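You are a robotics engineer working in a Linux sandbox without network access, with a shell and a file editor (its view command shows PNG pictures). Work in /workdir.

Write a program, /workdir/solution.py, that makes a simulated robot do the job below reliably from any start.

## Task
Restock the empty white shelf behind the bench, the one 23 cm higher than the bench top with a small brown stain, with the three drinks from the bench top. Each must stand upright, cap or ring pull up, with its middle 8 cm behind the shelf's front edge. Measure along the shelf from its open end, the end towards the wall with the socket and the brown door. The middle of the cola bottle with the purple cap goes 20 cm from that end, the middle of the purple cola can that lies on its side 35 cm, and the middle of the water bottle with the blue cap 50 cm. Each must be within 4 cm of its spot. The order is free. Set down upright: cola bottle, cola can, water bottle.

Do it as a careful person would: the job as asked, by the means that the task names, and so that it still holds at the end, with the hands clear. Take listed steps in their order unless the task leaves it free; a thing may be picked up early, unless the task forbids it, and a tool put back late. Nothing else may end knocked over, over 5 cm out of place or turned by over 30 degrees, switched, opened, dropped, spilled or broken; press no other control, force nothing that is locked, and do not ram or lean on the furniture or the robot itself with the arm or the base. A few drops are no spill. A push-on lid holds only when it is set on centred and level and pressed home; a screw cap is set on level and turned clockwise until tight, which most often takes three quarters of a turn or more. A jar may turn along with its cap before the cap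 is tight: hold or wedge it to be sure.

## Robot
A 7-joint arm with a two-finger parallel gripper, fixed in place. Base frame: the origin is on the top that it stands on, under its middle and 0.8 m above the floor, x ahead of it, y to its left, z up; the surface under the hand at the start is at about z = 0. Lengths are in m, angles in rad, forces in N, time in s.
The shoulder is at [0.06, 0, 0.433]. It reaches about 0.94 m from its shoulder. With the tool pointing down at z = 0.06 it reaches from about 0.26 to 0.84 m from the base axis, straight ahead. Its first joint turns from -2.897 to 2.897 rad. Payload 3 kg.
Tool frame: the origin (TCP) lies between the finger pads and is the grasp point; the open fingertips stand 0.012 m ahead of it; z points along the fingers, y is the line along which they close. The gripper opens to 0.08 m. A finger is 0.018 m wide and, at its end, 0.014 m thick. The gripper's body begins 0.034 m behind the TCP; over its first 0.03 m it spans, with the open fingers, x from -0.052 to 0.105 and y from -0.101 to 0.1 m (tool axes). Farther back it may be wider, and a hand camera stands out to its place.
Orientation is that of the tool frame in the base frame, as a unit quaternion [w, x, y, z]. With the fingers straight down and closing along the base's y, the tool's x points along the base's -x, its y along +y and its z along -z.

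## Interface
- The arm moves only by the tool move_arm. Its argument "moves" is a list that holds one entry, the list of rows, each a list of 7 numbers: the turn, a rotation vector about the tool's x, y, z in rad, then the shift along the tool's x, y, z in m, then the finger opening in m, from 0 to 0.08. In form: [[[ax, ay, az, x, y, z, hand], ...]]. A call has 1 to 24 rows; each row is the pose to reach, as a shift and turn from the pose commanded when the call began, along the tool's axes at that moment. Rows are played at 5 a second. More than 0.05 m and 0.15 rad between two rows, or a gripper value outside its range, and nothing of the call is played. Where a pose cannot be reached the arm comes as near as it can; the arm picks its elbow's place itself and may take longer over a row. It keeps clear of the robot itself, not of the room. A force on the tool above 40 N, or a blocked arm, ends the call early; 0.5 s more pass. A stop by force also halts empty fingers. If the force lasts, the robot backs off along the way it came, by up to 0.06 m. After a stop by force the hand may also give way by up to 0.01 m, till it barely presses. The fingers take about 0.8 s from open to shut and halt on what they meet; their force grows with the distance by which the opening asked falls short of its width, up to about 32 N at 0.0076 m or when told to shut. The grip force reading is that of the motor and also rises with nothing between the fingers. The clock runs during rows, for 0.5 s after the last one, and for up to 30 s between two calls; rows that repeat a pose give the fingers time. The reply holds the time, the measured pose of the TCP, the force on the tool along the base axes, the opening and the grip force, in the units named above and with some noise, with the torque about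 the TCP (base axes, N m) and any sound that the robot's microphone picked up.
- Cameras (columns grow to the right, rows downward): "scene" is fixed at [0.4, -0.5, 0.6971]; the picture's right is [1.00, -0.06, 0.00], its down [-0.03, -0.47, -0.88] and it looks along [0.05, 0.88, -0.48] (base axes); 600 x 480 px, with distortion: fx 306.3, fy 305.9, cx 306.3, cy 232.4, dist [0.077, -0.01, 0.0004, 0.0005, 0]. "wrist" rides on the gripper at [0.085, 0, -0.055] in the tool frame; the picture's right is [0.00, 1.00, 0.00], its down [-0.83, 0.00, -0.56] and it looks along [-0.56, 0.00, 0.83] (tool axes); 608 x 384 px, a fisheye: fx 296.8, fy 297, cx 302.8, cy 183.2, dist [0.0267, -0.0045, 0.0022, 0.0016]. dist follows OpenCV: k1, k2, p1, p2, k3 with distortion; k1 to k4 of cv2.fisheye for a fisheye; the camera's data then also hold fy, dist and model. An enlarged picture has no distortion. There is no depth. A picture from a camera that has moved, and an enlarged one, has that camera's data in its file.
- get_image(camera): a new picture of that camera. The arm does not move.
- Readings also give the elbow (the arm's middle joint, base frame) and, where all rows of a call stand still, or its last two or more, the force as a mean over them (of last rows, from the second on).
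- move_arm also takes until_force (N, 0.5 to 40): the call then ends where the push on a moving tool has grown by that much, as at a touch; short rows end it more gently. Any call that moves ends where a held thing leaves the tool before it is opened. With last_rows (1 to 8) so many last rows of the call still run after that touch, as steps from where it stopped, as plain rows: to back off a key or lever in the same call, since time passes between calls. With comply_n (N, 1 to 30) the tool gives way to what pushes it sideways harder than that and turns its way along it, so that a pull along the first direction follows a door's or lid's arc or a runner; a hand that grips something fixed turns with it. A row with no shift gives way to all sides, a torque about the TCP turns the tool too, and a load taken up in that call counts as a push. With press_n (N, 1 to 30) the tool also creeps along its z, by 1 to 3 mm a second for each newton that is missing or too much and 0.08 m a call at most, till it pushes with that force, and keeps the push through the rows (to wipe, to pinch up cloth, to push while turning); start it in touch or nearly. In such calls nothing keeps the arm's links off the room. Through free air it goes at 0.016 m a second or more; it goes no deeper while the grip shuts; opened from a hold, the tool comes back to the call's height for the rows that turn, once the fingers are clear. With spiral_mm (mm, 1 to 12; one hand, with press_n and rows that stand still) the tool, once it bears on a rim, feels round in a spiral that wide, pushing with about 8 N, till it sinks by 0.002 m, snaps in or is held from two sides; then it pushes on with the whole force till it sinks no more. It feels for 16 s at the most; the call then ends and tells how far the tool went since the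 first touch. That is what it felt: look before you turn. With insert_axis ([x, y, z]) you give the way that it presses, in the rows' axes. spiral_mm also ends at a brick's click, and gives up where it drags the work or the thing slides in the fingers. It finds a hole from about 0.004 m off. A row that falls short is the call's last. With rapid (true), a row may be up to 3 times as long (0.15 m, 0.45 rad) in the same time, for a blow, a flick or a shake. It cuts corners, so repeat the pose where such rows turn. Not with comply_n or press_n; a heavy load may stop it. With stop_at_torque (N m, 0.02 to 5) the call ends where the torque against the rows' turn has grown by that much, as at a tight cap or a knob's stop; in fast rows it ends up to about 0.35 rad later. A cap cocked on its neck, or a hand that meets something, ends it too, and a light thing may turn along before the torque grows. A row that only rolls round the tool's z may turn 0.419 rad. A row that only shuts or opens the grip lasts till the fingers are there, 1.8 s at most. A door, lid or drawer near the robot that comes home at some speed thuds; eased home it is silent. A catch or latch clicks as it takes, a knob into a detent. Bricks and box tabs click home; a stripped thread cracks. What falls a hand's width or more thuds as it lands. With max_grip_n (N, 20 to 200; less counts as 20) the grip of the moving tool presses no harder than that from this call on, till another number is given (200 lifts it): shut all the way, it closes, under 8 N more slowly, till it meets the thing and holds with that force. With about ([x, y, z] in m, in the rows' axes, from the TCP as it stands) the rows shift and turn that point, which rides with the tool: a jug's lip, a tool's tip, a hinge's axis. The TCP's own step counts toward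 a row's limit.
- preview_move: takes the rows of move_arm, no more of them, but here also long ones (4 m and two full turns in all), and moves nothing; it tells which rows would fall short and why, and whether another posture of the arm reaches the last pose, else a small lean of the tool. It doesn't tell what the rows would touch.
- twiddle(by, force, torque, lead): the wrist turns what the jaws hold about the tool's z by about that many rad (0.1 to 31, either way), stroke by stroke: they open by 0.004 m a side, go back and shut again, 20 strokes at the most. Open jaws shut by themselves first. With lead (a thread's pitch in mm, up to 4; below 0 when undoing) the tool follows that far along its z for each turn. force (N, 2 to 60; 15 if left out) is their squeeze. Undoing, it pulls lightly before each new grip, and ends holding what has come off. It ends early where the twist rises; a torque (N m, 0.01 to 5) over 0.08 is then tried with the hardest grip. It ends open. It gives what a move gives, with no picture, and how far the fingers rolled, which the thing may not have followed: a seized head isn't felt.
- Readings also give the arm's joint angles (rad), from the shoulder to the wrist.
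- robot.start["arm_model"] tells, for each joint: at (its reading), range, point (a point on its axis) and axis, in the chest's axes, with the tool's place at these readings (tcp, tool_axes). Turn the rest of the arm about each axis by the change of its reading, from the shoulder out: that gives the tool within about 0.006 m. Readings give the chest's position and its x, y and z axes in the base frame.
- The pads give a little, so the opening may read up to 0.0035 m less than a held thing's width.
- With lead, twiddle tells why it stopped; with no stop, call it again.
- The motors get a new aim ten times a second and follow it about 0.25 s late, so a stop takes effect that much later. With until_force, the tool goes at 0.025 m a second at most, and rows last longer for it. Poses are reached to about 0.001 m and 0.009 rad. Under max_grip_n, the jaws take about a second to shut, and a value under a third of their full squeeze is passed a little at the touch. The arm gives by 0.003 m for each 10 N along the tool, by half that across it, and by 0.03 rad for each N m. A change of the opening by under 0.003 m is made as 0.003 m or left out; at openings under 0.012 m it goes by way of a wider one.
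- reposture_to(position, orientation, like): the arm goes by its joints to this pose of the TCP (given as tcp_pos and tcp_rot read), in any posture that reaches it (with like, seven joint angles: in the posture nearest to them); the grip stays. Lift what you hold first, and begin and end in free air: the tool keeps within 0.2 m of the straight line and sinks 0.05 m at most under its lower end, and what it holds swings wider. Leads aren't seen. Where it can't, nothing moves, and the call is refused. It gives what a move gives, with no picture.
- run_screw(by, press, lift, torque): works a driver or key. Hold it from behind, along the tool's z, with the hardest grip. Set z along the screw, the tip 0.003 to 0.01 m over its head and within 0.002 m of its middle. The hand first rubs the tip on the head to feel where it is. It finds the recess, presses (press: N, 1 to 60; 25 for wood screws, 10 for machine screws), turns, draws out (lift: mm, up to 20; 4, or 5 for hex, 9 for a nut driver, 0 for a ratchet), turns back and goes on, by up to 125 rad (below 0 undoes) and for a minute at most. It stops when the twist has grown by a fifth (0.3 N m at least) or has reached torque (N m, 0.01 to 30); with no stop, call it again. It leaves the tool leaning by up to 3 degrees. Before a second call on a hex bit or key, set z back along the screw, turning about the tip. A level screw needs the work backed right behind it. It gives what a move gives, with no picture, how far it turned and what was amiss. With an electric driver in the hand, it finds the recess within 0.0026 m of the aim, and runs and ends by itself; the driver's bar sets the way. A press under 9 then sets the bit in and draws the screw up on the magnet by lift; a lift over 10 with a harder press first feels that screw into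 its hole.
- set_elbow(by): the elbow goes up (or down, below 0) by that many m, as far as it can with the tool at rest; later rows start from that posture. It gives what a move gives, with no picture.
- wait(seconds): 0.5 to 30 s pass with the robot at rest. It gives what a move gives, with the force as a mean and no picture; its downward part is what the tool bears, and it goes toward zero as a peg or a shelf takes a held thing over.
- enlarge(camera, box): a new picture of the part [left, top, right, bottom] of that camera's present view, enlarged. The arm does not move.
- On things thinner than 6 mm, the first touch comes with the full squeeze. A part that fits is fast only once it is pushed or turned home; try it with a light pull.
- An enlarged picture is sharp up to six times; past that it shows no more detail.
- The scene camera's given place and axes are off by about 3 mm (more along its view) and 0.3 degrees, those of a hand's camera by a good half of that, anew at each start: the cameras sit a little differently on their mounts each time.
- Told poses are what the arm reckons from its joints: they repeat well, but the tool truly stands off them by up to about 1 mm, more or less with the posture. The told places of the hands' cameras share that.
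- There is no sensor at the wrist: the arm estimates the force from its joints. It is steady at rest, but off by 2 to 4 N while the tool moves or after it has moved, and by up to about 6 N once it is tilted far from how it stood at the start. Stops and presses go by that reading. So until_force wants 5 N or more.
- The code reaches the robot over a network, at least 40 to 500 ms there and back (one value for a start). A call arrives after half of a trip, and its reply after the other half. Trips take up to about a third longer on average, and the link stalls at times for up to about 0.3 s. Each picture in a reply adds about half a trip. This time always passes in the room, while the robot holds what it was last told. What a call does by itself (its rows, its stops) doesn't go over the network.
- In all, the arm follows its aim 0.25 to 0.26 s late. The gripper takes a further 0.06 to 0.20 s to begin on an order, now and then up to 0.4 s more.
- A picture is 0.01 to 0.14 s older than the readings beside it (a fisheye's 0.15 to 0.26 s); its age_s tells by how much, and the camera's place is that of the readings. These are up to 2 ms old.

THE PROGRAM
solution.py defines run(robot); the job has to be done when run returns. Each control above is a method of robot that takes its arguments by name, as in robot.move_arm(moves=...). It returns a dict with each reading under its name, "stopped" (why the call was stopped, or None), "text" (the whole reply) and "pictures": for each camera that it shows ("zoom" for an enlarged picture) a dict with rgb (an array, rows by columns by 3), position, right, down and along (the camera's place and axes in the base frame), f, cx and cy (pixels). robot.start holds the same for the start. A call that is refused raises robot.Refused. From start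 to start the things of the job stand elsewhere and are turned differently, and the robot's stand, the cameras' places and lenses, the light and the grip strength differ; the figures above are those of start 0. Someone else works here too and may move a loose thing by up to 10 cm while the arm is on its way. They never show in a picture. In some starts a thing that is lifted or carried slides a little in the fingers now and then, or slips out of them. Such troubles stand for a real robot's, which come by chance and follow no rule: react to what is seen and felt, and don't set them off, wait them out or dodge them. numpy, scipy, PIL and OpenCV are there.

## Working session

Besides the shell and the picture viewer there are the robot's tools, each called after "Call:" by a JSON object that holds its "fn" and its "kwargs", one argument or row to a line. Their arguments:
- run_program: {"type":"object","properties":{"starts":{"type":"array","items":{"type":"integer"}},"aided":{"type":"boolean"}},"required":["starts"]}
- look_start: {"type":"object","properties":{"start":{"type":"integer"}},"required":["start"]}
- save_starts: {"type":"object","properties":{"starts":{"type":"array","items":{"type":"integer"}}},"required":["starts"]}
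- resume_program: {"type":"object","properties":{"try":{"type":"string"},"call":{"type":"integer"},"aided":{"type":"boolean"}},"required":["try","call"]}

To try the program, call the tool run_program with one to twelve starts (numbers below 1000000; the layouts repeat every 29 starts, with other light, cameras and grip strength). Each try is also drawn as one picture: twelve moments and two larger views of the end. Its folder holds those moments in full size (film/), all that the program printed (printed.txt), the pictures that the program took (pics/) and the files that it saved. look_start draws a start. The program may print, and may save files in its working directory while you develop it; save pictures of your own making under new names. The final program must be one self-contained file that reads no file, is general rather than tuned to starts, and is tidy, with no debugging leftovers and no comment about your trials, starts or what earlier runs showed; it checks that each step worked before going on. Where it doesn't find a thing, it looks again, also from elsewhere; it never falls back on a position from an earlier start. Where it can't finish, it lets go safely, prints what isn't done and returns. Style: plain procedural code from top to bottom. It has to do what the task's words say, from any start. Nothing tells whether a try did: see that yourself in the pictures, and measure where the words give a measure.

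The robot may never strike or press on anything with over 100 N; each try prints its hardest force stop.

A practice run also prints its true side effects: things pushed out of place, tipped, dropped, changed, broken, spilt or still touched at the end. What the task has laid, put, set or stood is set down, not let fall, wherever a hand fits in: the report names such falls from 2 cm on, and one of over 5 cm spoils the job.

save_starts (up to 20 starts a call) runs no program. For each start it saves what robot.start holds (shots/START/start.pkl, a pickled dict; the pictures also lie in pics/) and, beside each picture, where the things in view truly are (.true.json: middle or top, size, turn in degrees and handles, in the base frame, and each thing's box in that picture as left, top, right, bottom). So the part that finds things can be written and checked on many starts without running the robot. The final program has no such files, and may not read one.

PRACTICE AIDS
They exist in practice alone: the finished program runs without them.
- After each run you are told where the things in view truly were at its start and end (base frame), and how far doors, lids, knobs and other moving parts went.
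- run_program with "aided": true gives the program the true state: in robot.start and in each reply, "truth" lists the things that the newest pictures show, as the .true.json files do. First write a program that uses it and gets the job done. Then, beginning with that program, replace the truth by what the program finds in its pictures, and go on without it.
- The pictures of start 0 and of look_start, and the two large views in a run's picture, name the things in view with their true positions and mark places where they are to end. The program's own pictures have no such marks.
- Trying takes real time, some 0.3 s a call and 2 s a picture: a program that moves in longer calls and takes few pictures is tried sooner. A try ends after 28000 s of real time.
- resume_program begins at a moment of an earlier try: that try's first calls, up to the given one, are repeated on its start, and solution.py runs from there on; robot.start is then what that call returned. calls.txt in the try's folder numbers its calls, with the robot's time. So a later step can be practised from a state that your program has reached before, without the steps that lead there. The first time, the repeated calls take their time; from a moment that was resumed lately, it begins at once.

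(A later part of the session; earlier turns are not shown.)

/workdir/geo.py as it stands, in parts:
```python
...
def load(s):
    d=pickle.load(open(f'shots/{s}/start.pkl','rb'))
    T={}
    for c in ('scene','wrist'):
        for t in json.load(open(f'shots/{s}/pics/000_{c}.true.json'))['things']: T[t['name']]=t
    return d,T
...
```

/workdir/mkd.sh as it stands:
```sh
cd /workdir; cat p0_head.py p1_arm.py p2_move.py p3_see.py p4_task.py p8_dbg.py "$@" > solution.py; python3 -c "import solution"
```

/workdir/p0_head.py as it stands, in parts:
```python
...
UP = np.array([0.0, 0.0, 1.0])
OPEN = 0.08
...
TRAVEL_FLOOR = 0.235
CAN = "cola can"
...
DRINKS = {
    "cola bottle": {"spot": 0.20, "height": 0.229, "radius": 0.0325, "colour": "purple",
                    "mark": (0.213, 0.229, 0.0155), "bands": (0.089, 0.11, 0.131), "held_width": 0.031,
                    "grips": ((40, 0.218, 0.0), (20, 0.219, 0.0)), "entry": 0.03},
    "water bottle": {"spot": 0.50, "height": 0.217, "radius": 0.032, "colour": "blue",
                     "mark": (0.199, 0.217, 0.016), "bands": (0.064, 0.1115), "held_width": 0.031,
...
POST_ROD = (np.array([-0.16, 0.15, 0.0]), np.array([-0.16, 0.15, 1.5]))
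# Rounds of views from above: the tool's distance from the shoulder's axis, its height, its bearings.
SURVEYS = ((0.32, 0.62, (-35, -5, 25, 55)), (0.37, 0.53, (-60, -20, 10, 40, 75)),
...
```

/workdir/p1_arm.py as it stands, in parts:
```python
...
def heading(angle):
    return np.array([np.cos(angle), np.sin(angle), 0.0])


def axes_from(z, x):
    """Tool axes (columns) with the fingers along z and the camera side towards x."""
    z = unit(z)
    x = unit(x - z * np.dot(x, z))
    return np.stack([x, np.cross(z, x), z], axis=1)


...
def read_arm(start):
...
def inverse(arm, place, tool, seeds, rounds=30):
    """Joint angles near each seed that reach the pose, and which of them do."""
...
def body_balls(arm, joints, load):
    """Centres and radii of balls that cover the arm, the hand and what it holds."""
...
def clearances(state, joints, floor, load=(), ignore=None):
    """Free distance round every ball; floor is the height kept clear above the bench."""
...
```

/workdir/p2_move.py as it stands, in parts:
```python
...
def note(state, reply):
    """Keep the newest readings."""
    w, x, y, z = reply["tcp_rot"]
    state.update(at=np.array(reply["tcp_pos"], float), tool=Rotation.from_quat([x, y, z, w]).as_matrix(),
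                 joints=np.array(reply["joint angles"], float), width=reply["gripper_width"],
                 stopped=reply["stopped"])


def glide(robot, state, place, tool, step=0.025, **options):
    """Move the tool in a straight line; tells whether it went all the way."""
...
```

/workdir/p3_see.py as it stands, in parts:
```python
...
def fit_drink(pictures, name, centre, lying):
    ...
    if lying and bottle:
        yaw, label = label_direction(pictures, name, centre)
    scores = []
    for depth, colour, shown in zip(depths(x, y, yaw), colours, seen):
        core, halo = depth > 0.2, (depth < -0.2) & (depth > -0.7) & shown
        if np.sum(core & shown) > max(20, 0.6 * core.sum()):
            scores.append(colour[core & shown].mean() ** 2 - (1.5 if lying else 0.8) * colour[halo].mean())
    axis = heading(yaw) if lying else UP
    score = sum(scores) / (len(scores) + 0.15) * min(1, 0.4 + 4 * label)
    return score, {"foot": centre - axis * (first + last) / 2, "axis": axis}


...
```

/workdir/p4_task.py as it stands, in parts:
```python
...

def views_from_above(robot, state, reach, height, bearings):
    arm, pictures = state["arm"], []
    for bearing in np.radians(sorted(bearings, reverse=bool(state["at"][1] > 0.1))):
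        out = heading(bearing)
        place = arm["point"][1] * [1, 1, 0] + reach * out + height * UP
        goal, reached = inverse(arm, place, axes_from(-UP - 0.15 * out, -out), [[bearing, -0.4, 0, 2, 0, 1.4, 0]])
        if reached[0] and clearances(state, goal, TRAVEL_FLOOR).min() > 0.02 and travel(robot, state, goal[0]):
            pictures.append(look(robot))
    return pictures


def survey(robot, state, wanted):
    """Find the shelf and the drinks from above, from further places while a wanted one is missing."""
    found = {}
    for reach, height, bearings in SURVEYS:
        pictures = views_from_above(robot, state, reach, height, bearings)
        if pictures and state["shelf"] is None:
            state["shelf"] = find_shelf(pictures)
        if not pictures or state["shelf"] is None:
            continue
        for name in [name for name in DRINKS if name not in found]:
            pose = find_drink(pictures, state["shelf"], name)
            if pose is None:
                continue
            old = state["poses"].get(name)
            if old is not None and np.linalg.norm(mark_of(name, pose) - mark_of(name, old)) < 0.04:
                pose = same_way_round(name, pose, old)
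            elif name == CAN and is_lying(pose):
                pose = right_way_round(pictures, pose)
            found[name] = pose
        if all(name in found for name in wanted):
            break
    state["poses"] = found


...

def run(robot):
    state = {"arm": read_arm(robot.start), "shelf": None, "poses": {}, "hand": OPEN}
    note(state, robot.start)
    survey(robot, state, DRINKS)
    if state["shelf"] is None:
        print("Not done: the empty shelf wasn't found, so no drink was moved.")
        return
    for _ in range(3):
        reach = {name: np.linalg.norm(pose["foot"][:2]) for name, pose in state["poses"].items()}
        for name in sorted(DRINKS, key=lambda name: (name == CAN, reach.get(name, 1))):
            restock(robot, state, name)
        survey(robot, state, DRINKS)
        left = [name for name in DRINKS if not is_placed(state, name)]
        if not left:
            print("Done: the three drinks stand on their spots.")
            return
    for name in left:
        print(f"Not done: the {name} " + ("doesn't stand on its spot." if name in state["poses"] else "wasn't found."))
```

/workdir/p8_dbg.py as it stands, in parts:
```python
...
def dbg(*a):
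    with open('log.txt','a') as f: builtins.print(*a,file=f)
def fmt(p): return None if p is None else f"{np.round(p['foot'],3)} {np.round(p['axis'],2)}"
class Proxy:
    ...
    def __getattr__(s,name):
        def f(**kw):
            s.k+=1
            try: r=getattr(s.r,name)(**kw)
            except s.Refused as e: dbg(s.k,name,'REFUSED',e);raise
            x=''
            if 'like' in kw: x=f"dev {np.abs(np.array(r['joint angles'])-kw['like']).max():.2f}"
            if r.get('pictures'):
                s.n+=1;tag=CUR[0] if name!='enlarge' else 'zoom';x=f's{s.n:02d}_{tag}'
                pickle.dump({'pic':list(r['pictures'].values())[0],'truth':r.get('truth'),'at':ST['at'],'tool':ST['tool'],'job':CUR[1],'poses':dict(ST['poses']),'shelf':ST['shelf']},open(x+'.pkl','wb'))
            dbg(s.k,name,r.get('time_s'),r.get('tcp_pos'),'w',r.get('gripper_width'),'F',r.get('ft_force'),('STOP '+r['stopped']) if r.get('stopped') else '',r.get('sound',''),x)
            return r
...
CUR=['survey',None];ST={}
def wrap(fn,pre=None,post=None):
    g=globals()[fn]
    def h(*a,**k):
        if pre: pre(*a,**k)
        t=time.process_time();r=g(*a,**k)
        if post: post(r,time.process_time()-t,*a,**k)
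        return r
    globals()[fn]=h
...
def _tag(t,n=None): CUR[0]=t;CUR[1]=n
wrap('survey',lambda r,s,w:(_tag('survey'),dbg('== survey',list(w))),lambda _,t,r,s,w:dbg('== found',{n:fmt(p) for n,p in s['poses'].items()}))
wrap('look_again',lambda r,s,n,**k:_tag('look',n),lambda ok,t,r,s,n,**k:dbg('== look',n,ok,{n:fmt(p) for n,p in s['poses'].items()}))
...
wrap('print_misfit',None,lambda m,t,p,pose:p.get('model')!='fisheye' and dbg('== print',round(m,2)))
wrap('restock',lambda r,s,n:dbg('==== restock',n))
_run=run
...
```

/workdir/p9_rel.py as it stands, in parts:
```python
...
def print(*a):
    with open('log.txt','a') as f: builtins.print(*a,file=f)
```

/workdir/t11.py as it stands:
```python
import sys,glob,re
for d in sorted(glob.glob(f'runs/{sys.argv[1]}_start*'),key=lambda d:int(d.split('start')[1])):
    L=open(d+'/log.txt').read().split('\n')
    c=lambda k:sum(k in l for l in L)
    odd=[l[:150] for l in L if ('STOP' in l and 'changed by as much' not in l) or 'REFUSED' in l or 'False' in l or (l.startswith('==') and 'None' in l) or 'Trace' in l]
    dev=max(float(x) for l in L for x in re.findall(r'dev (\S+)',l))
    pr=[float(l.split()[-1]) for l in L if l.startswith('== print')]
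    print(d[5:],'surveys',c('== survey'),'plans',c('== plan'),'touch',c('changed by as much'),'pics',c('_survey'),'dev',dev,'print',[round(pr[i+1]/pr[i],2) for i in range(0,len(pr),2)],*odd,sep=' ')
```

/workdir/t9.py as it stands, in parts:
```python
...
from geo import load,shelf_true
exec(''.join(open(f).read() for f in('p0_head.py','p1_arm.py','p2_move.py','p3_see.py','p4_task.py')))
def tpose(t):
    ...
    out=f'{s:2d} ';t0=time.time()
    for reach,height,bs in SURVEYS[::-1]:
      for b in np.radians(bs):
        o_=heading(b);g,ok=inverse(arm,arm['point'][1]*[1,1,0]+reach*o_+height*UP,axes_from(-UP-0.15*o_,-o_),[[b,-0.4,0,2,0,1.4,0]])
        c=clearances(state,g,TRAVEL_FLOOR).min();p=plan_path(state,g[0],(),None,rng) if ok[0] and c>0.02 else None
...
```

View /workdir/pics/a.png

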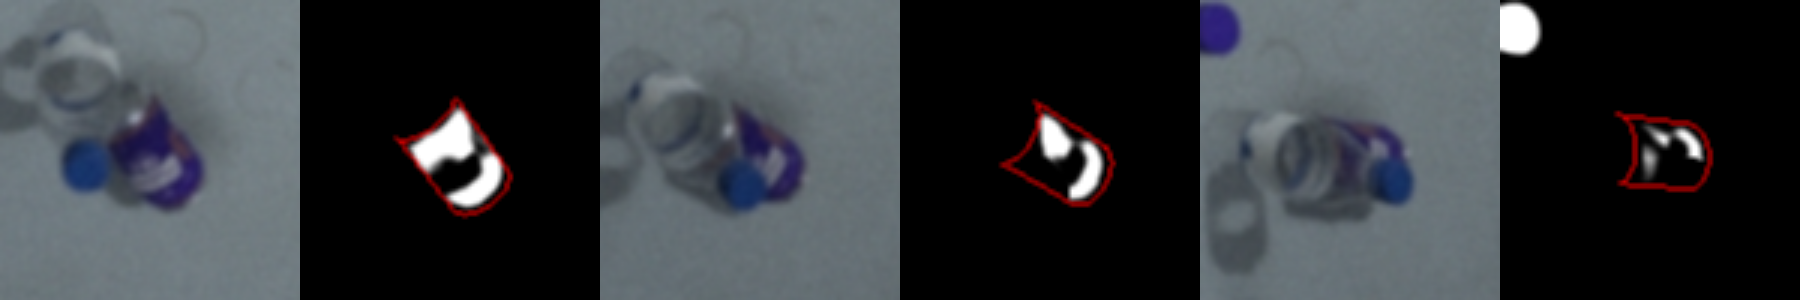

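```bash
cd /workdir && for s in 200 201 202 204 206 207 208 209 210 211; do grep -m1 '^== found' runs/012_start$s/log.txt | sed 's/\[0. 0. 1.\]//g; s/== found//' | cut -c1-170; done
python3 - <<'E'
h=open('p0_head.py').read()
a=h.index('# Rounds of views')
h=h[:a]+'''# Rounds of sweeps with the hand camera: the tool's distance from the shoulder's axis, its height,
# its lean outwards (little for the bench, more for the shelf) and its bearings in degrees.
SURVEYS = (((0.32, 0.62, -0.15, (-35, -5, 25, 55)), (0.36, 0.66, 0.55, (-40, -10, 20))),
           ((0.37, 0.53, -0.15, (-60, -20, 10, 40, 75)), (0.40, 0.58, 0.7, (-55, -25, 5, 35))),
           ((0.32, 0.70, -0.35, (-75, -45, -10, 25, 60)), (0.36, 0.70, 0.3, (-55, -25, 5, 35))))
'''
open('p0_head.py','w').write(h)
s=open('p4_task.py').read()
s=s.replace('def views_from_above(robot, state, reach, height, bearings):','def sweep(robot, state, reach, height, lean, bearings):').replace('axes_from(-UP - 0.15 * out, -out), [[bearing, -0.4, 0, 2, 0, 1.4, 0]])','axes_from(lean * out - UP, -out), [[bearing, -0.4, 0, 2, 0, 1.4, 0]])')
s=s.replace('''    for reach, height, bearings in SURVEYS:
        pictures = views_from_above(robot, state, reach, height, bearings)
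''','''    for sweeps in SURVEYS:
        pictures = [picture for views in sweeps for picture in sweep(robot, state, *views)]
''')
s=s.replace('''    survey(robot, state, DRINKS)
    if state["shelf"] is None:''','''    survey(robot, state, [name for name in DRINKS if name != CAN])
    if state["shelf"] is None:''')
open('p4_task.py','w').write(s)
s=open('p3_see.py').read()
s=s.replace('''    score = sum(scores) / (len(scores) + 0.15) * min(1, 0.4 + 4 * label)
''','''    scores = sorted(scores)[len(scores) // 3:]
    score = sum(scores) / (len(scores) + 0.15) * min(1, 0.4 + 4 * label)
''')
open('p3_see.py','w').write(s)
s=open('p8_dbg.py').read()
s=s.replace('''            if r.get('pictures'):''','''            if 'joint angles' in r and 'joints' in ST and name in('reposture_to','move_arm'):
                c=clearances(ST,np.linspace(ST['joints'],r['joint angles'],20),-0.1,(),CUR[1]);k=np.unravel_index(c.argmin(),c.shape)
                low=(lambda cr:(cr[0][...,2]-cr[1]).min())(body_balls(ST['arm'],np.linspace(ST['joints'],r['joint angles'],20),()))
                x+=f" clear {c.min():.3f} ball {k[1]} at {k[0]} low {low:.2f} q {np.round(r['joint angles'],2).tolist()}"
            if r.get('pictures'):''').replace("wrap('restock',lambda r,s,n:dbg('==== restock',n))","wrap('restock',lambda r,s,n:(_tag('look',n),dbg('==== restock',n)))")
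s=s.replace("def run(robot):","wrap('fit_drink',None,lambda r,t,p,n,c,l:len(p)>1 and r[0]>0.35 and dbg('-- fit',n,round(float(r[0]),2),fmt(r[1])))\ndef run(robot):")
open('p8_dbg.py','w').write(s)
s=open('t9.py').read().replace("for reach,height,bs in SURVEYS[::-1]:","for reach,height,lean,bs in sum(SURVEYS[::-1],()):").replace("-UP-0.15*o_","-UP+lean*o_");open('t9.py','w').write(s)
E
python3 t9.py | cut -c1-40 | awk '{$1="";print}' | cut -c1-32 | sort | uniq -c
cat > p9_fault.py <<'E'

# fault injection for practice: drop a drink in transit or falsify its known place
FAULT={'n':0}
_go=go_to_posture
def go_to_posture(robot,state,joints):
    ok=_go(robot,state,joints)
    if ok and state['hand']==0 and CUR[1]==FAULT['who'] and FAULT['n']==0 and FAULT['when']=='carry':
        FAULT['n']=1;dbg('!! drop',np.round(state['at'],3))
        robot.move_arm(moves=[[[0,0,0,0,0,0,0.08]]*3]);note(state,robot.move_arm(moves=[[[0,0,0,0,0,0,0.0]]*3]));return False
    return ok
_deliver=deliver
def deliver(robot,state,name,plan):
    if name==FAULT['who'] and FAULT['n']==0 and FAULT['when']=='lift':
        FAULT['n']=1;dbg('!! drop',np.round(state['at'],3))
        glide(robot,state,state['at']-FAULT['down']*UP,state['tool']@Rotation.from_rotvec([0,FAULT['tilt'],0]).as_matrix())
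        robot.move_arm(moves=[[[0,0,0,0,0,0,0.08]]*3]);note(state,robot.move_arm(moves=[[[0,0,0,0,0,0,0.0]]*3]))
    _deliver(robot,state,name,plan)
_run2=run
def run(robot):
    rng=np.random.default_rng(int(robot.start['pictures']['wrist']['rgb'].sum()))
    FAULT.update(who=list(DRINKS)[rng.integers(3)],when=['carry','lift'][rng.integers(2)],down=rng.uniform(0,0.18),tilt=rng.uniform(-0.3,0.3))
    print('FAULT',FAULT['who'],FAULT['when'])
    _run2(robot)
E
sh mkd.sh p9_fault.py
```

```text
 {'cola bottle': '[0.369 0.386 0.   ] ', 'water bottle': '[0.498 0.261 0.   ] ', 'cola can': '[0.352 0.55  0.033] [0.05 1.   0.  ]'}
 {'cola bottle': '[0.418 0.386 0.   ] ', 'water bottle': '[0.545 0.16  0.   ] ', 'cola can': '[0.351 0.451 0.033] [0.02 1.   0.  ]'}
 {'cola bottle': '[0.215 0.298 0.   ] ', 'water bottle': '[0.539 0.471 0.   ] ', 'cola can': '[0.351 0.504 0.033] [0.02 1.   0.  ]'}
 {'cola bottle': '[0.556 0.227 0.   ] ', 'water bottle': '[0.517 0.585 0.   ] ', 'cola can': '[0.354 0.448 0.033] [-0.01  1.    0.  ]'}
 {'cola bottle': '[0.178 0.33  0.   ] ', 'water bottle': '[0.564 0.405 0.   ] ', 'cola can': '[0.352 0.555 0.033] [0.03 1.   0.  ]'}
 {'cola bottle': '[0.422 0.082 0.   ] ', 'water bottle': '[0.761 0.03  0.   ] ', 'cola can': '[0.6   0.104 0.033] [0.74 0.67 0.  ]'}
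 {'cola bottle': '[0.358 0.187 0.   ] ', 'water bottle': '[0.724 0.032 0.   ] ', 'cola can': '[0.671 0.175 0.033] [0.75 0.66 0.  ]'}
 {'cola bottle': '[0.177 0.413 0.   ] ', 'water bottle': '[0.572 0.543 0.   ] ', 'cola can': '[0.354 0.502 0.033] [-0.01  1.    0.  ]'}
 {'cola bottle': '[0.183 0.254 0.   ] ', 'water bottle': '[0.462 0.744 0.   ] ', 'cola can': '[0.359 0.598 0.033] [0. 1. 0.]'}
 {'cola bottle': '[ 0.39  -0.068  0.   ] ', 'water bottle': '[0.739 0.109 0.   ] ', 'cola can': '[0.601 0.104 0.033] [0.73 0.68 0.  ]'}
      1  11111 --21 21111 ---1 2111 --1 
     10  21111 ---1 21111 ---1 2111 --1 
      3  21111 --21 21111 ---1 2111 --1 
     10  31111 ---1 21111 ---1 2111 --1 
      2  31111 --21 21111 ---1 2111 --1 
      2  41111 ---1 21111 ---1 2111 --1 
      1  41111 --21 21111 ---1 2111 --1 
```

```bash
cd /workdir && cat > t6.py <<'E'
from t9 import *
d,T=load(0);state={'arm':read_arm(d),'shelf':None,'poses':{},'hand':OPEN};arm=state['arm'];print(arm['low'],arm['high'])
for reach,height,lean in((0.32,0.62,-0.15),(0.36,0.66,0.55),(0.42,0.66,0.55),(0.46,0.64,0.55),(0.46,0.58,0.7),(0.42,0.7,0.3)):
  for b in np.radians([-55,-40,-10,20]):
    o_=heading(b);g,ok=inverse(arm,arm['point'][1]*[1,1,0]+reach*o_+height*UP,axes_from(-UP+lean*o_,-o_),[[b,-0.4,0,2,0,1.4,0]])
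    c=clearances(state,g,TRAVEL_FLOOR)[0];print(reach,height,lean,round(np.degrees(b)),ok,np.round(g[0],2),c.argmin(),round(c.min(),3))
E
python3 t6.py
```

```text
[-2.86234 -1.72788 -2.86234  0.10472 -2.86234 -0.57596 -3.64774] [2.86234 1.72788 2.86234 3.03687 2.86234 3.12414 2.07694]
0.32 0.62 -0.15 -55 [ True] [-0.96 -0.62 -0.    2.15 -0.    1.76 -0.  ] 3 0.031
0.32 0.62 -0.15 -40 [ True] [-0.7  -0.62 -0.    2.15 -0.    1.76 -0.  ] 1 0.026
0.32 0.62 -0.15 -10 [ True] [-0.17 -0.62 -0.    2.15 -0.    1.76 -0.  ] 2 0.03
0.32 0.62 -0.15 20 [ True] [ 0.35 -0.62 -0.    2.15 -0.    1.76 -0.  ] 2 0.058
0.36 0.66 0.55 -55 [ True] [-0.96 -0.9  -0.    2.41 -0.    1.13 -0.  ] 3 -0.041
0.36 0.66 0.55 -40 [ True] [-0.7  -0.9  -0.    2.41 -0.    1.13 -0.  ] 3 -0.033
0.36 0.66 0.55 -10 [ True] [-0.17 -0.9  -0.    2.41 -0.    1.13 -0.  ] 2 -0.036
0.36 0.66 0.55 20 [ True] [ 0.35 -0.9  -0.    2.41 -0.    1.13 -0.  ] 2 0.058
0.42 0.66 0.55 -55 [ True] [-0.96 -0.71 -0.    2.31 -0.    1.04 -0.  ] 3 0.005
0.42 0.66 0.55 -40 [ True] [-0.7  -0.71 -0.    2.31 -0.    1.04 -0.  ] 1 0.011
0.42 0.66 0.55 -10 [ True] [-0.17 -0.71 -0.    2.31 -0.    1.04 -0.  ] 2 0.006
0.42 0.66 0.55 20 [ True] [ 0.35 -0.71 -0.    2.31 -0.    1.04 -0.  ] 2 0.054
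0.46 0.64 0.55 -55 [ True] [-0.96 -0.59 -0.    2.28 -0.    0.95 -0.  ] 3 0.039
0.46 0.64 0.55 -40 [ True] [-0.7  -0.59 -0.    2.28 -0.    0.95 -0.  ] 1 0.031
0.46 0.64 0.55 -10 [ True] [-0.17 -0.59 -0.    2.28 -0.    0.95 -0.  ] 2 0.038
0.46 0.64 0.55 20 [ True] [ 0.35 -0.59 -0.    2.28 -0.    0.95 -0.  ] 2 0.06
0.46 0.58 0.7 -55 [ True] [-0.96 -0.64 -0.    2.51 -0.    0.65 -0.  ] 3 0.025
0.46 0.58 0.7 -40 [ True] [-0.7  -0.64 -0.    2.51 -0.    0.65 -0.  ] 1 0.023
0.46 0.58 0.7 -10 [ True] [-0.17 -0.64 -0.    2.51 -0.    0.65 -0.  ] 2 0.025
0.46 0.58 0.7 20 [ True] [ 0.35 -0.64 -0.    2.51 -0.    0.65 -0.  ] 2 0.057
0.42 0.7 0.3 -55 [ True] [-0.96 -0.55 -0.    2.   -0.    1.4  -0.  ] 3 0.051
0.42 0.7 0.3 -40 [ True] [-0.7  -0.55 -0.    2.   -0.    1.4  -0.  ] 1 0.039
0.42 0.7 0.3 -10 [ True] [-0.17 -0.55 -0.    2.   -0.    1.4  -0.  ] 2 0.049
0.42 0.7 0.3 20 [ True] [ 0.35 -0.55 -0.    2.   -0.    1.4  -0.  ] 2 0.064
```

```bash
cd /workdir && python3 - <<'E'
h=open('p0_head.py').read()
a=h.index('SURVEYS = ')
h=h[:a]+'''SURVEYS = (((0.34, 0.62, -0.18, (-35, -5, 25, 55)), (0.46, 0.64, 0.55, (-45, -15, 15))),
           ((0.38, 0.53, -0.15, (-60, -20, 10, 40, 75)), (0.44, 0.70, 0.35, (-55, -25, 0, 30))),
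           ((0.32, 0.70, -0.35, (-75, -45, -10, 25, 60)), (0.48, 0.57, 0.7, (-50, -30, -5, 25))))
'''
open('p0_head.py','w').write(h)
E
python3 t9.py | cut -c1-40 | awk '{$1="";print}' | cut -c1-32 | sort | uniq -c; sh mkd.sh p9_fault.py
```

```text
      1  11111 3111 21111 3111 2111 211 
     13  21111 3111 21111 3111 2111 211 
     12  31111 3111 21111 3111 2111 211 
      3  41111 3111 21111 3111 2111 211 
```

Call:
{"fn": "run_program", "kwargs": {
  "starts": [300,301,302,303,304,305,306,307],
  "aided": true
}}

```text
start 300: the program ran to its end; ended at 581 s after 387 calls; force stops 0; side effects: can was dropped, not set down; picture: runs/013_start300/film.png
truly, at the start (base frame, m): cola bottle middle [0.258, 0.326, 0.113], turned -24.0 degrees; bench rack drinks shelf top [0.812, 0.38, 0.23], turned 0.0 degrees; cola can middle [0.355, 0.607, 0.033], turned 0.0 degrees; water bottle middle [0.521, 0.526, 0.107], turned 64.0 degrees; spray bottle trigger middle [0.535, -0.153, 0.225], turned to -0.0 degrees (shut 0.0, open 20.0)
truly, at the end (base frame, m): cola bottle middle [0.698, -0.019, 0.343], turned -9.0 degrees; bench rack drinks shelf top [0.812, 0.38, 0.23], turned 0.0 degrees; cola can middle [0.87, 0.8, -0.167], turned 134.0 degrees; water bottle middle [0.698, 0.282, 0.337], turned 49.0 degrees; lid middle [0.698, 0.282, 0.44], turned 49.0 degrees; bottle cap middle [0.698, -0.019, 0.451], turned -9.0 degrees
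truly, parts that move: spray bottle trigger turns from 0 (shut) to 20 (open) degrees: -0 at the start, -0 to -0 on the way, -0 at the end; kitchen scale tare button slides from 0 (shut) to 2 (open) mm: -0 at the start, -0 to -0 on the way, -0 at the end; ring pull turns from 0 (shut) to 100 (open) degrees: -0 at the start, -0 to -0 on the way, -0 at the end
FAULT cola can carry
The cola can slipped out of the fingers.
Not done: the cola can wasn't found.

start 301: the program ran to its end; ended at 530 s after 385 calls; force stops 0; side effects: can was dropped, not set down; picture: runs/013_start301/film.png
truly, at the start (base frame, m): cola bottle middle [0.453, 0.151, 0.113], turned -129.0 degrees; bench rack drinks shelf top [0.812, 0.33, 0.23], turned 0.0 degrees; cola can middle [0.355, 0.557, 0.033], turned 0.0 degrees; water bottle middle [0.491, 0.339, 0.107], turned -144.0 degrees; bottle cap middle [0.453, 0.151, 0.221], turned -129.0 degrees; spray bottle trigger middle [0.535, -0.203, 0.225], turned to -0.0 degrees (shut 0.0, open 20.0); lid middle [0.491, 0.339, 0.21], turned -144.0 degrees
truly, at the end (base frame, m): cola bottle middle [0.695, -0.075, 0.343], turned -105.0 degrees; bench rack drinks shelf top [0.812, 0.33, 0.23], turned 0.0 degrees; cola can middle [0.802, 0.451, -0.167], turned 29.0 degrees; water bottle middle [0.703, 0.224, 0.337], turned -155.0 degrees; lid middle [0.703, 0.224, 0.44], turned -155.0 degrees; bottle cap middle [0.695, -0.075, 0.451], turned -105.0 degrees
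truly, parts that move: spray bottle trigger turns from 0 (shut) to 20 (open) degrees: -0 at the start, -0 to -0 on the way, -0 at the end; kitchen scale tare button slides from 0 (shut) to 2 (open) mm: -0 at the start, -0 to -0 on the way, -0 at the end; ink pad lid turns from 0 (shut) to 180 (open) degrees: 180 at the start, 180 to 180 on the way, 180 at the end; ring pull turns from 0 (shut) to 100 (open) degrees: -0 at the start, -0 to -0 on the way, -0 at the end
FAULT cola can carry
The cola can slipped out of the fingers.
Not done: the cola can wasn't found.

start 302: the program ran to its end; ended at 211 s after 125 calls; force stops 0; side effects: none; picture: runs/013_start302/film.png
truly, at the start (base frame, m): cola bottle middle [0.388, 0.166, 0.113], turned -161.0 degrees; bench rack drinks shelf top [0.812, 0.33, 0.23], turned 0.0 degrees; cola can middle [0.355, 0.557, 0.033], turned 0.0 degrees; water bottle middle [0.511, 0.269, 0.107], turned -134.0 degrees; bottle cap middle [0.388, 0.166, 0.221], turned -161.0 degrees
truly, at the end (base frame, m): cola bottle middle [0.698, -0.068, 0.343], turned -125.0 degrees; bench rack drinks shelf top [0.812, 0.33, 0.23], turned 0.0 degrees; cola can middle [0.699, 0.084, 0.288], turned -94.0 degrees; water bottle middle [0.698, 0.231, 0.337], turned -139.0 degrees; lid middle [0.698, 0.231, 0.44], turned -139.0 degrees; bottle cap middle [0.698, -0.068, 0.451], turned -125.0 degrees; ring pull middle [0.698, 0.084, 0.344], turned to -0.0 degrees (shut 0.0, open 100.0)
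truly, parts that move: spray bottle trigger turns from 0 (shut) to 20 (open) degrees: -0 at the start, -0 to -0 on the way, -0 at the end; kitchen scale tare button slides from 0 (shut) to 2 (open) mm: -0 at the start, -0 to -0 on the way, -0 at the end; ink pad lid turns from 0 (shut) to 180 (open) degrees: 180 at the start, 180 to 180 on the way, 180 at the end; ring pull turns from 0 (shut) to 100 (open) degrees: -0 at the start, -0 to -0 on the way, -0 at the end
FAULT cola can lift
The cola can slipped out of the fingers.
Done: the three drinks stand on their spots.

start 303: the program ran to its end; ended at 175 s after 122 calls; force stops 0; side effects: none; picture: runs/013_start303/film.png
truly, at the start (base frame, m): cola bottle middle [0.57, 0.288, 0.113], turned 27.0 degrees; bench rack drinks shelf top [0.812, 0.28, 0.23], turned 0.0 degrees; cola can middle [0.355, 0.507, 0.033], turned 0.0 degrees; water bottle middle [0.268, 0.337, 0.107], turned 64.0 degrees; lid middle [0.268, 0.337, 0.21], turned 64.0 degrees
truly, at the end (base frame, m): cola bottle middle [0.698, -0.125, 0.343], turned 12.0 degrees; bench rack drinks shelf top [0.812, 0.28, 0.23], turned 0.0 degrees; cola can middle [0.702, 0.026, 0.288], turned -97.0 degrees; water bottle middle [0.701, 0.176, 0.337], turned 69.0 degrees; bottle cap middle [0.698, -0.125, 0.451], turned 12.0 degrees; spray bottle trigger middle [0.535, -0.253, 0.225], turned to -0.0 degrees (shut 0.0, open 20.0)
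truly, parts that move: spray bottle trigger turns from 0 (shut) to 20 (open) degrees: -0 at the start, -0 to -0 on the way, -0 at the end; ring pull turns from 0 (shut) to 100 (open) degrees: -0 at the start, -0 to -0 on the way, -0 at the end
FAULT cola bottle lift
The cola bottle slipped out of the fingers.
Done: the three drinks stand on their spots.

start 304: the program ran to its end; ended at 493 s after 389 calls; force stops 0; side effects: can was dropped, not set down; picture: runs/013_start304/film.png
truly, at the start (base frame, m): cola bottle middle [0.328, 0.243, 0.113], turned -75.0 degrees; bench rack drinks shelf top [0.812, 0.28, 0.23], turned 0.0 degrees; cola can middle [0.355, 0.507, 0.033], turned 0.0 degrees; water bottle middle [0.581, 0.493, 0.107], turned 83.0 degrees; spray bottle trigger middle [0.535, -0.253, 0.225], turned to -0.0 degrees (shut 0.0, open 20.0); bottle cap middle [0.328, 0.243, 0.221], turned -75.0 degrees
truly, at the end (base frame, m): cola bottle middle [0.698, -0.119, 0.343], turned -51.0 degrees; bench rack drinks shelf top [0.812, 0.28, 0.23], turned 0.0 degrees; cola can middle [0.908, 0.524, -0.167], turned 98.0 degrees; water bottle middle [0.699, 0.182, 0.337], turned 77.0 degrees; lid middle [0.699, 0.182, 0.44], turned 77.0 degrees; bottle cap middle [0.698, -0.119, 0.451], turned -51.0 degrees
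truly, parts that move: spray bottle trigger turns from 0 (shut) to 20 (open) degrees: -0 at the start, -0 to -0 on the way, -0 at the end; kitchen scale tare button slides from 0 (shut) to 2 (open) mm: -0 at the start, -0 to -0 on the way, -0 at the end; ring pull turns from 0 (shut) to 100 (open) degrees: -0 at the start, -0 to -0 on the way, -0 at the end
FAULT cola can carry
The cola can slipped out of the fingers.
Not done: the cola can wasn't found.

start 305: the program ran to its end; ended at 427 s after 389 calls; force stops 0; side effects: water tipped; water was dropped, not set down; picture: runs/013_start305/film.png
truly, at the start (base frame, m): cola bottle middle [0.324, 0.373, 0.113], turned 172.0 degrees; bench rack drinks shelf top [0.812, 0.33, 0.23], turned 0.0 degrees; cola can middle [0.355, 0.557, 0.033], turned 0.0 degrees; water bottle middle [0.511, 0.276, 0.107], turned -104.0 degrees; spray bottle trigger middle [0.535, -0.203, 0.225], turned to -0.0 degrees (shut 0.0, open 20.0)
truly, at the end (base frame, m): cola bottle middle [0.69, -0.063, 0.343], turned 158.0 degrees; bench rack drinks shelf top [0.812, 0.33, 0.23], turned 0.0 degrees; cola can middle [0.693, 0.085, 0.288], turned -101.0 degrees; water bottle middle [0.759, 0.205, -0.168], turned 87.0 degrees; ring pull middle [0.692, 0.085, 0.344], turned to -0.0 degrees (shut 0.0, open 100.0); bottle cap middle [0.69, -0.063, 0.451], turned 158.0 degrees
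truly, parts that move: spray bottle trigger turns from 0 (shut) to 20 (open) degrees: -0 at the start, -0 to -0 on the way, -0 at the end; kitchen scale tare button slides from 0 (shut) to 2 (open) mm: -0 at the start, -0 to -0 on the way, -0 at the end; ring pull turns from 0 (shut) to 100 (open) degrees: -0 at the start, -0 to -0 on the way, -0 at the end
FAULT water bottle lift
The water bottle slipped out of the fingers.
Not done: the water bottle wasn't found.

start 306: the program ran to its end; ended at 196 s after 128 calls; force stops 0; side effects: none; picture: runs/013_start306/film.png
truly, at the start (base frame, m): cola bottle middle [0.387, 0.442, 0.113], turned -175.0 degrees; bench rack drinks shelf top [0.812, 0.33, 0.23], turned 0.0 degrees; cola can middle [0.355, 0.557, 0.033], turned 0.0 degrees; water bottle middle [0.462, 0.176, 0.107], turned 152.0 degrees; bottle cap middle [0.387, 0.442, 0.221], turned -175.0 degrees; lid middle [0.462, 0.176, 0.21], turned 152.0 degrees
truly, at the end (base frame, m): cola bottle middle [0.7, -0.074, 0.343], turned 140.0 degrees; bench rack drinks shelf top [0.812, 0.33, 0.23], turned 0.0 degrees; cola can middle [0.698, 0.076, 0.288], turned 71.0 degrees; water bottle middle [0.699, 0.226, 0.337], turned 177.0 degrees; lid middle [0.699, 0.226, 0.44], turned 177.0 degrees; bottle cap middle [0.7, -0.074, 0.451], turned 140.0 degrees; ring pull middle [0.698, 0.076, 0.344], turned to -0.0 degrees (shut 0.0, open 100.0)
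truly, parts that move: spray bottle trigger turns from 0 (shut) to 20 (open) degrees: -0 at the start, -0 to -0 on the way, -0 at the end; kitchen scale tare button slides from 0 (shut) to 2 (open) mm: -0 at the start, -0 to -0 on the way, -0 at the end; ink pad lid turns from 0 (shut) to 180 (open) degrees: 180 at the start, 180 to 180 on the way, 180 at the end; ring pull turns from 0 (shut) to 100 (open) degrees: -0 at the start, -0 to -0 on the way, -0 at the end
FAULT cola can lift
The cola can slipped out of the fingers.
Done: the three drinks stand on their spots.

start 307: the program ran to its end; ended at 505 s after 389 calls; force stops 0; side effects: can was dropped, not set down; picture: runs/013_start307/film.png
truly, at the start (base frame, m): cola bottle middle [0.294, 0.147, 0.113], turned 9.0 degrees; bench rack drinks shelf top [0.812, 0.33, 0.23], turned 0.0 degrees; cola can middle [0.355, 0.557, 0.033], turned 0.0 degrees; water bottle middle [0.355, 0.245, 0.107], turned -132.0 degrees; spray bottle trigger middle [0.535, -0.203, 0.225], turned to -0.0 degrees (shut 0.0, open 20.0); bottle cap middle [0.294, 0.147, 0.221], turned 9.0 degrees; spray bottle middle [0.535, -0.24, 0.135], turned -90.0 degrees
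truly, at the end (base frame, m): cola bottle middle [0.697, -0.064, 0.343], turned -136.0 degrees; bench rack drinks shelf top [0.812, 0.33, 0.23], turned 0.0 degrees; cola can middle [0.768, 0.049, -0.167], turned -43.0 degrees; water bottle middle [0.696, 0.235, 0.337], turned -106.0 degrees; lid middle [0.696, 0.235, 0.44], turned -106.0 degrees; bottle cap middle [0.697, -0.064, 0.451], turned -136.0 degrees
truly, parts that move: spray bottle trigger turns from 0 (shut) to 20 (open) degrees: -0 at the start, -0 to -0 on the way, -0 at the end; ink pad lid turns from 0 (shut) to 180 (open) degrees: 180 at the start, 180 to 180 on the way, 180 at the end; kitchen scale tare button slides from 0 (shut) to 2 (open) mm: -0 at the start, -0 to -0 on the way, -0 at the end; ring pull turns from 0 (shut) to 100 (open) degrees: -0 at the start, -0 to -0 on the way, -0 at the end
FAULT cola can carry
The cola can slipped out of the fingers.
Not done: the cola can wasn't found.
```

```bash
cd /workdir && python3 t11.py 013 | cut -c1-300; for s in 303 302 306; do echo $s; grep -E '^== (found|plan)|^!!|^====' runs/013_start$s/log.txt | sed 's/\[0. 0. 1.\]//g; s/array.*//' | cut -c1-200; done; echo; grep -h ' clear ' runs/013_start30[236]/log.txt | grep reposture | sed 's/.* dev/dev/; s/ q .*//' | sort -k4 -n | head -8; echo; grep -h ' clear ' runs/013_start30*/log.txt | grep move_arm | sed 's/.* clear/clear/; s/ q .*//' | sort -k2 -n | awk '{print $2,$4}' | uniq | head -20 | tr '\n' ';'
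```

```text
013_start300 surveys 7 plans 3 touch 2 pics 157 dev 0.11 print [1.54]
013_start301 surveys 7 plans 3 touch 2 pics 157 dev 0.12 print [1.64]
013_start302 surveys 3 plans 4 touch 3 pics 21 dev 0.22 print [1.63, 1.65, 1.38]
013_start303 surveys 3 plans 4 touch 4 pics 21 dev 0.19 print [1.6, 1.45]
013_start304 surveys 7 plans 3 touch 2 pics 157 dev 0.06 print [1.6]
013_start305 surveys 7 plans 3 touch 2 pics 157 dev 0.17 print [1.75, 1.37]
013_start306 surveys 3 plans 5 touch 3 pics 21 dev 0.12 print [1.64, 0.97, 1.11, 1.11]
013_start307 surveys 7 plans 3 touch 2 pics 157 dev 0.06 print [1.72]
303
== found {'cola bottle': '[0.569 0.284 0.   ] ', 'water bottle': '[0.268 0.333 0.   ] ', 'cola can': '[0.355 0.444 0.033] [0.03 1.   0.  ]'}
==== restock water bottle
== plan water bottle ((40, 0.207, 0.0), 350, -6, 
==== restock cola bottle
== plan cola bottle ((40, 0.218, 0.0), 0, -16, 
!! drop [0.55  0.289 0.479]
== found {'cola bottle': '[0.58  0.283 0.   ] ', 'water bottle': '[0.699 0.174 0.23 ] ', 'cola can': '[0.352 0.445 0.033] [0.02 1.   0.  ]'}
== plan cola bottle ((40, 0.218, 0.0), 0, -16, 
==== restock cola can
== plan cola can ((0, 0.064, 0.001), 0, -16, 
== found {'cola bottle': '[ 0.695 -0.126  0.23 ] ', 'water bottle': '[0.7   0.173 0.23 ] ', 'cola can': '[0.705 0.023 0.23 ] '}
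302
== found {'cola bottle': '[0.386 0.166 0.   ] ', 'water bottle': '[0.508 0.269 0.   ] ', 'cola can': '[0.352 0.5   0.033] [0. 1. 0.]'}
==== restock cola bottle
== plan cola bottle ((40, 0.218, 0.0), 310, -15, 
==== restock water bottle
== plan water bottle ((40, 0.207, 0.0), 0, -5, 
==== restock cola can
== plan cola can ((0, 0.064, 0.001), 0, -10, 
!! drop [0.334 0.563 0.294]
== found {'cola bottle': '[ 0.692 -0.064  0.23 ] ', 'water bottle': '[0.692 0.231 0.23 ] ', 'cola can': '[0.329 0.448 0.033] [0.01 1.   0.  ]'}
== plan cola can ((0, 0.064, 0.001), 0, -10, 
== found {'cola bottle': '[ 0.692 -0.064  0.23 ] ', 'water bottle': '[0.693 0.232 0.23 ] ', 'cola can': '[0.7   0.087 0.23 ] '}
306
== found {'cola bottle': '[0.387 0.434 0.   ] ', 'water bottle': '[0.461 0.171 0.   ] ', 'cola can': '[0.352 0.493 0.033] [0.09 1.   0.  ]'}
==== restock water bottle
== plan water bottle ((40, 0.207, 0.0), 330, -5, 
==== restock cola bottle
== plan cola bottle ((40, 0.218, 0.0), 30, -15, 
==== restock cola can
== plan cola can ((0, 0.064, 0.001), 0, -10, 
!! drop [0.334 0.561 0.294]
== found {'cola bottle': '[ 0.696 -0.074  0.23 ] ', 'water bottle': '[0.697 0.223 0.23 ] ', 'cola can': '[0.331 0.257 0.033] [0.02 1.   0.  ]'}
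== plan cola can ((0, 0.064, 0.001), -12, -10, 
== plan cola can ((0, 0.064, 0.001), 12, -10, 
== found {'cola bottle': '[ 0.697 -0.074  0.23 ] ', 'water bottle': '[0.697 0.222 0.23 ] ', 'cola can': '[0.7   0.074 0.23 ] '}

dev 0.01 clear -0.047 ball 22 at 0 low 0.47
dev 0.04 clear 0.006 ball 22 at 0 low 0.48
dev 0.04 clear 0.018 ball 22 at 0 low 0.48
dev 0.01 clear 0.026 ball 15 at 12 low 0.42
dev 0.03 clear 0.027 ball 15 at 9 low 0.46
dev 0.00 clear 0.030 ball 1 at 6 low 0.47
dev 0.00 clear 0.030 ball 1 at 6 low 0.47
dev 0.01 clear 0.030 ball 1 at 6 low 0.47

0.005 17;0.007 17;0.007 18;0.008 18;0.009 17;0.010 17;0.014 17;0.014 18;0.015 17;0.016 11;0.016 17;0.017 11;0.017 15;0.018 11;0.018 17;0.021 11;0.025 11;0.025 26;0.026 11;0.026 15;
```

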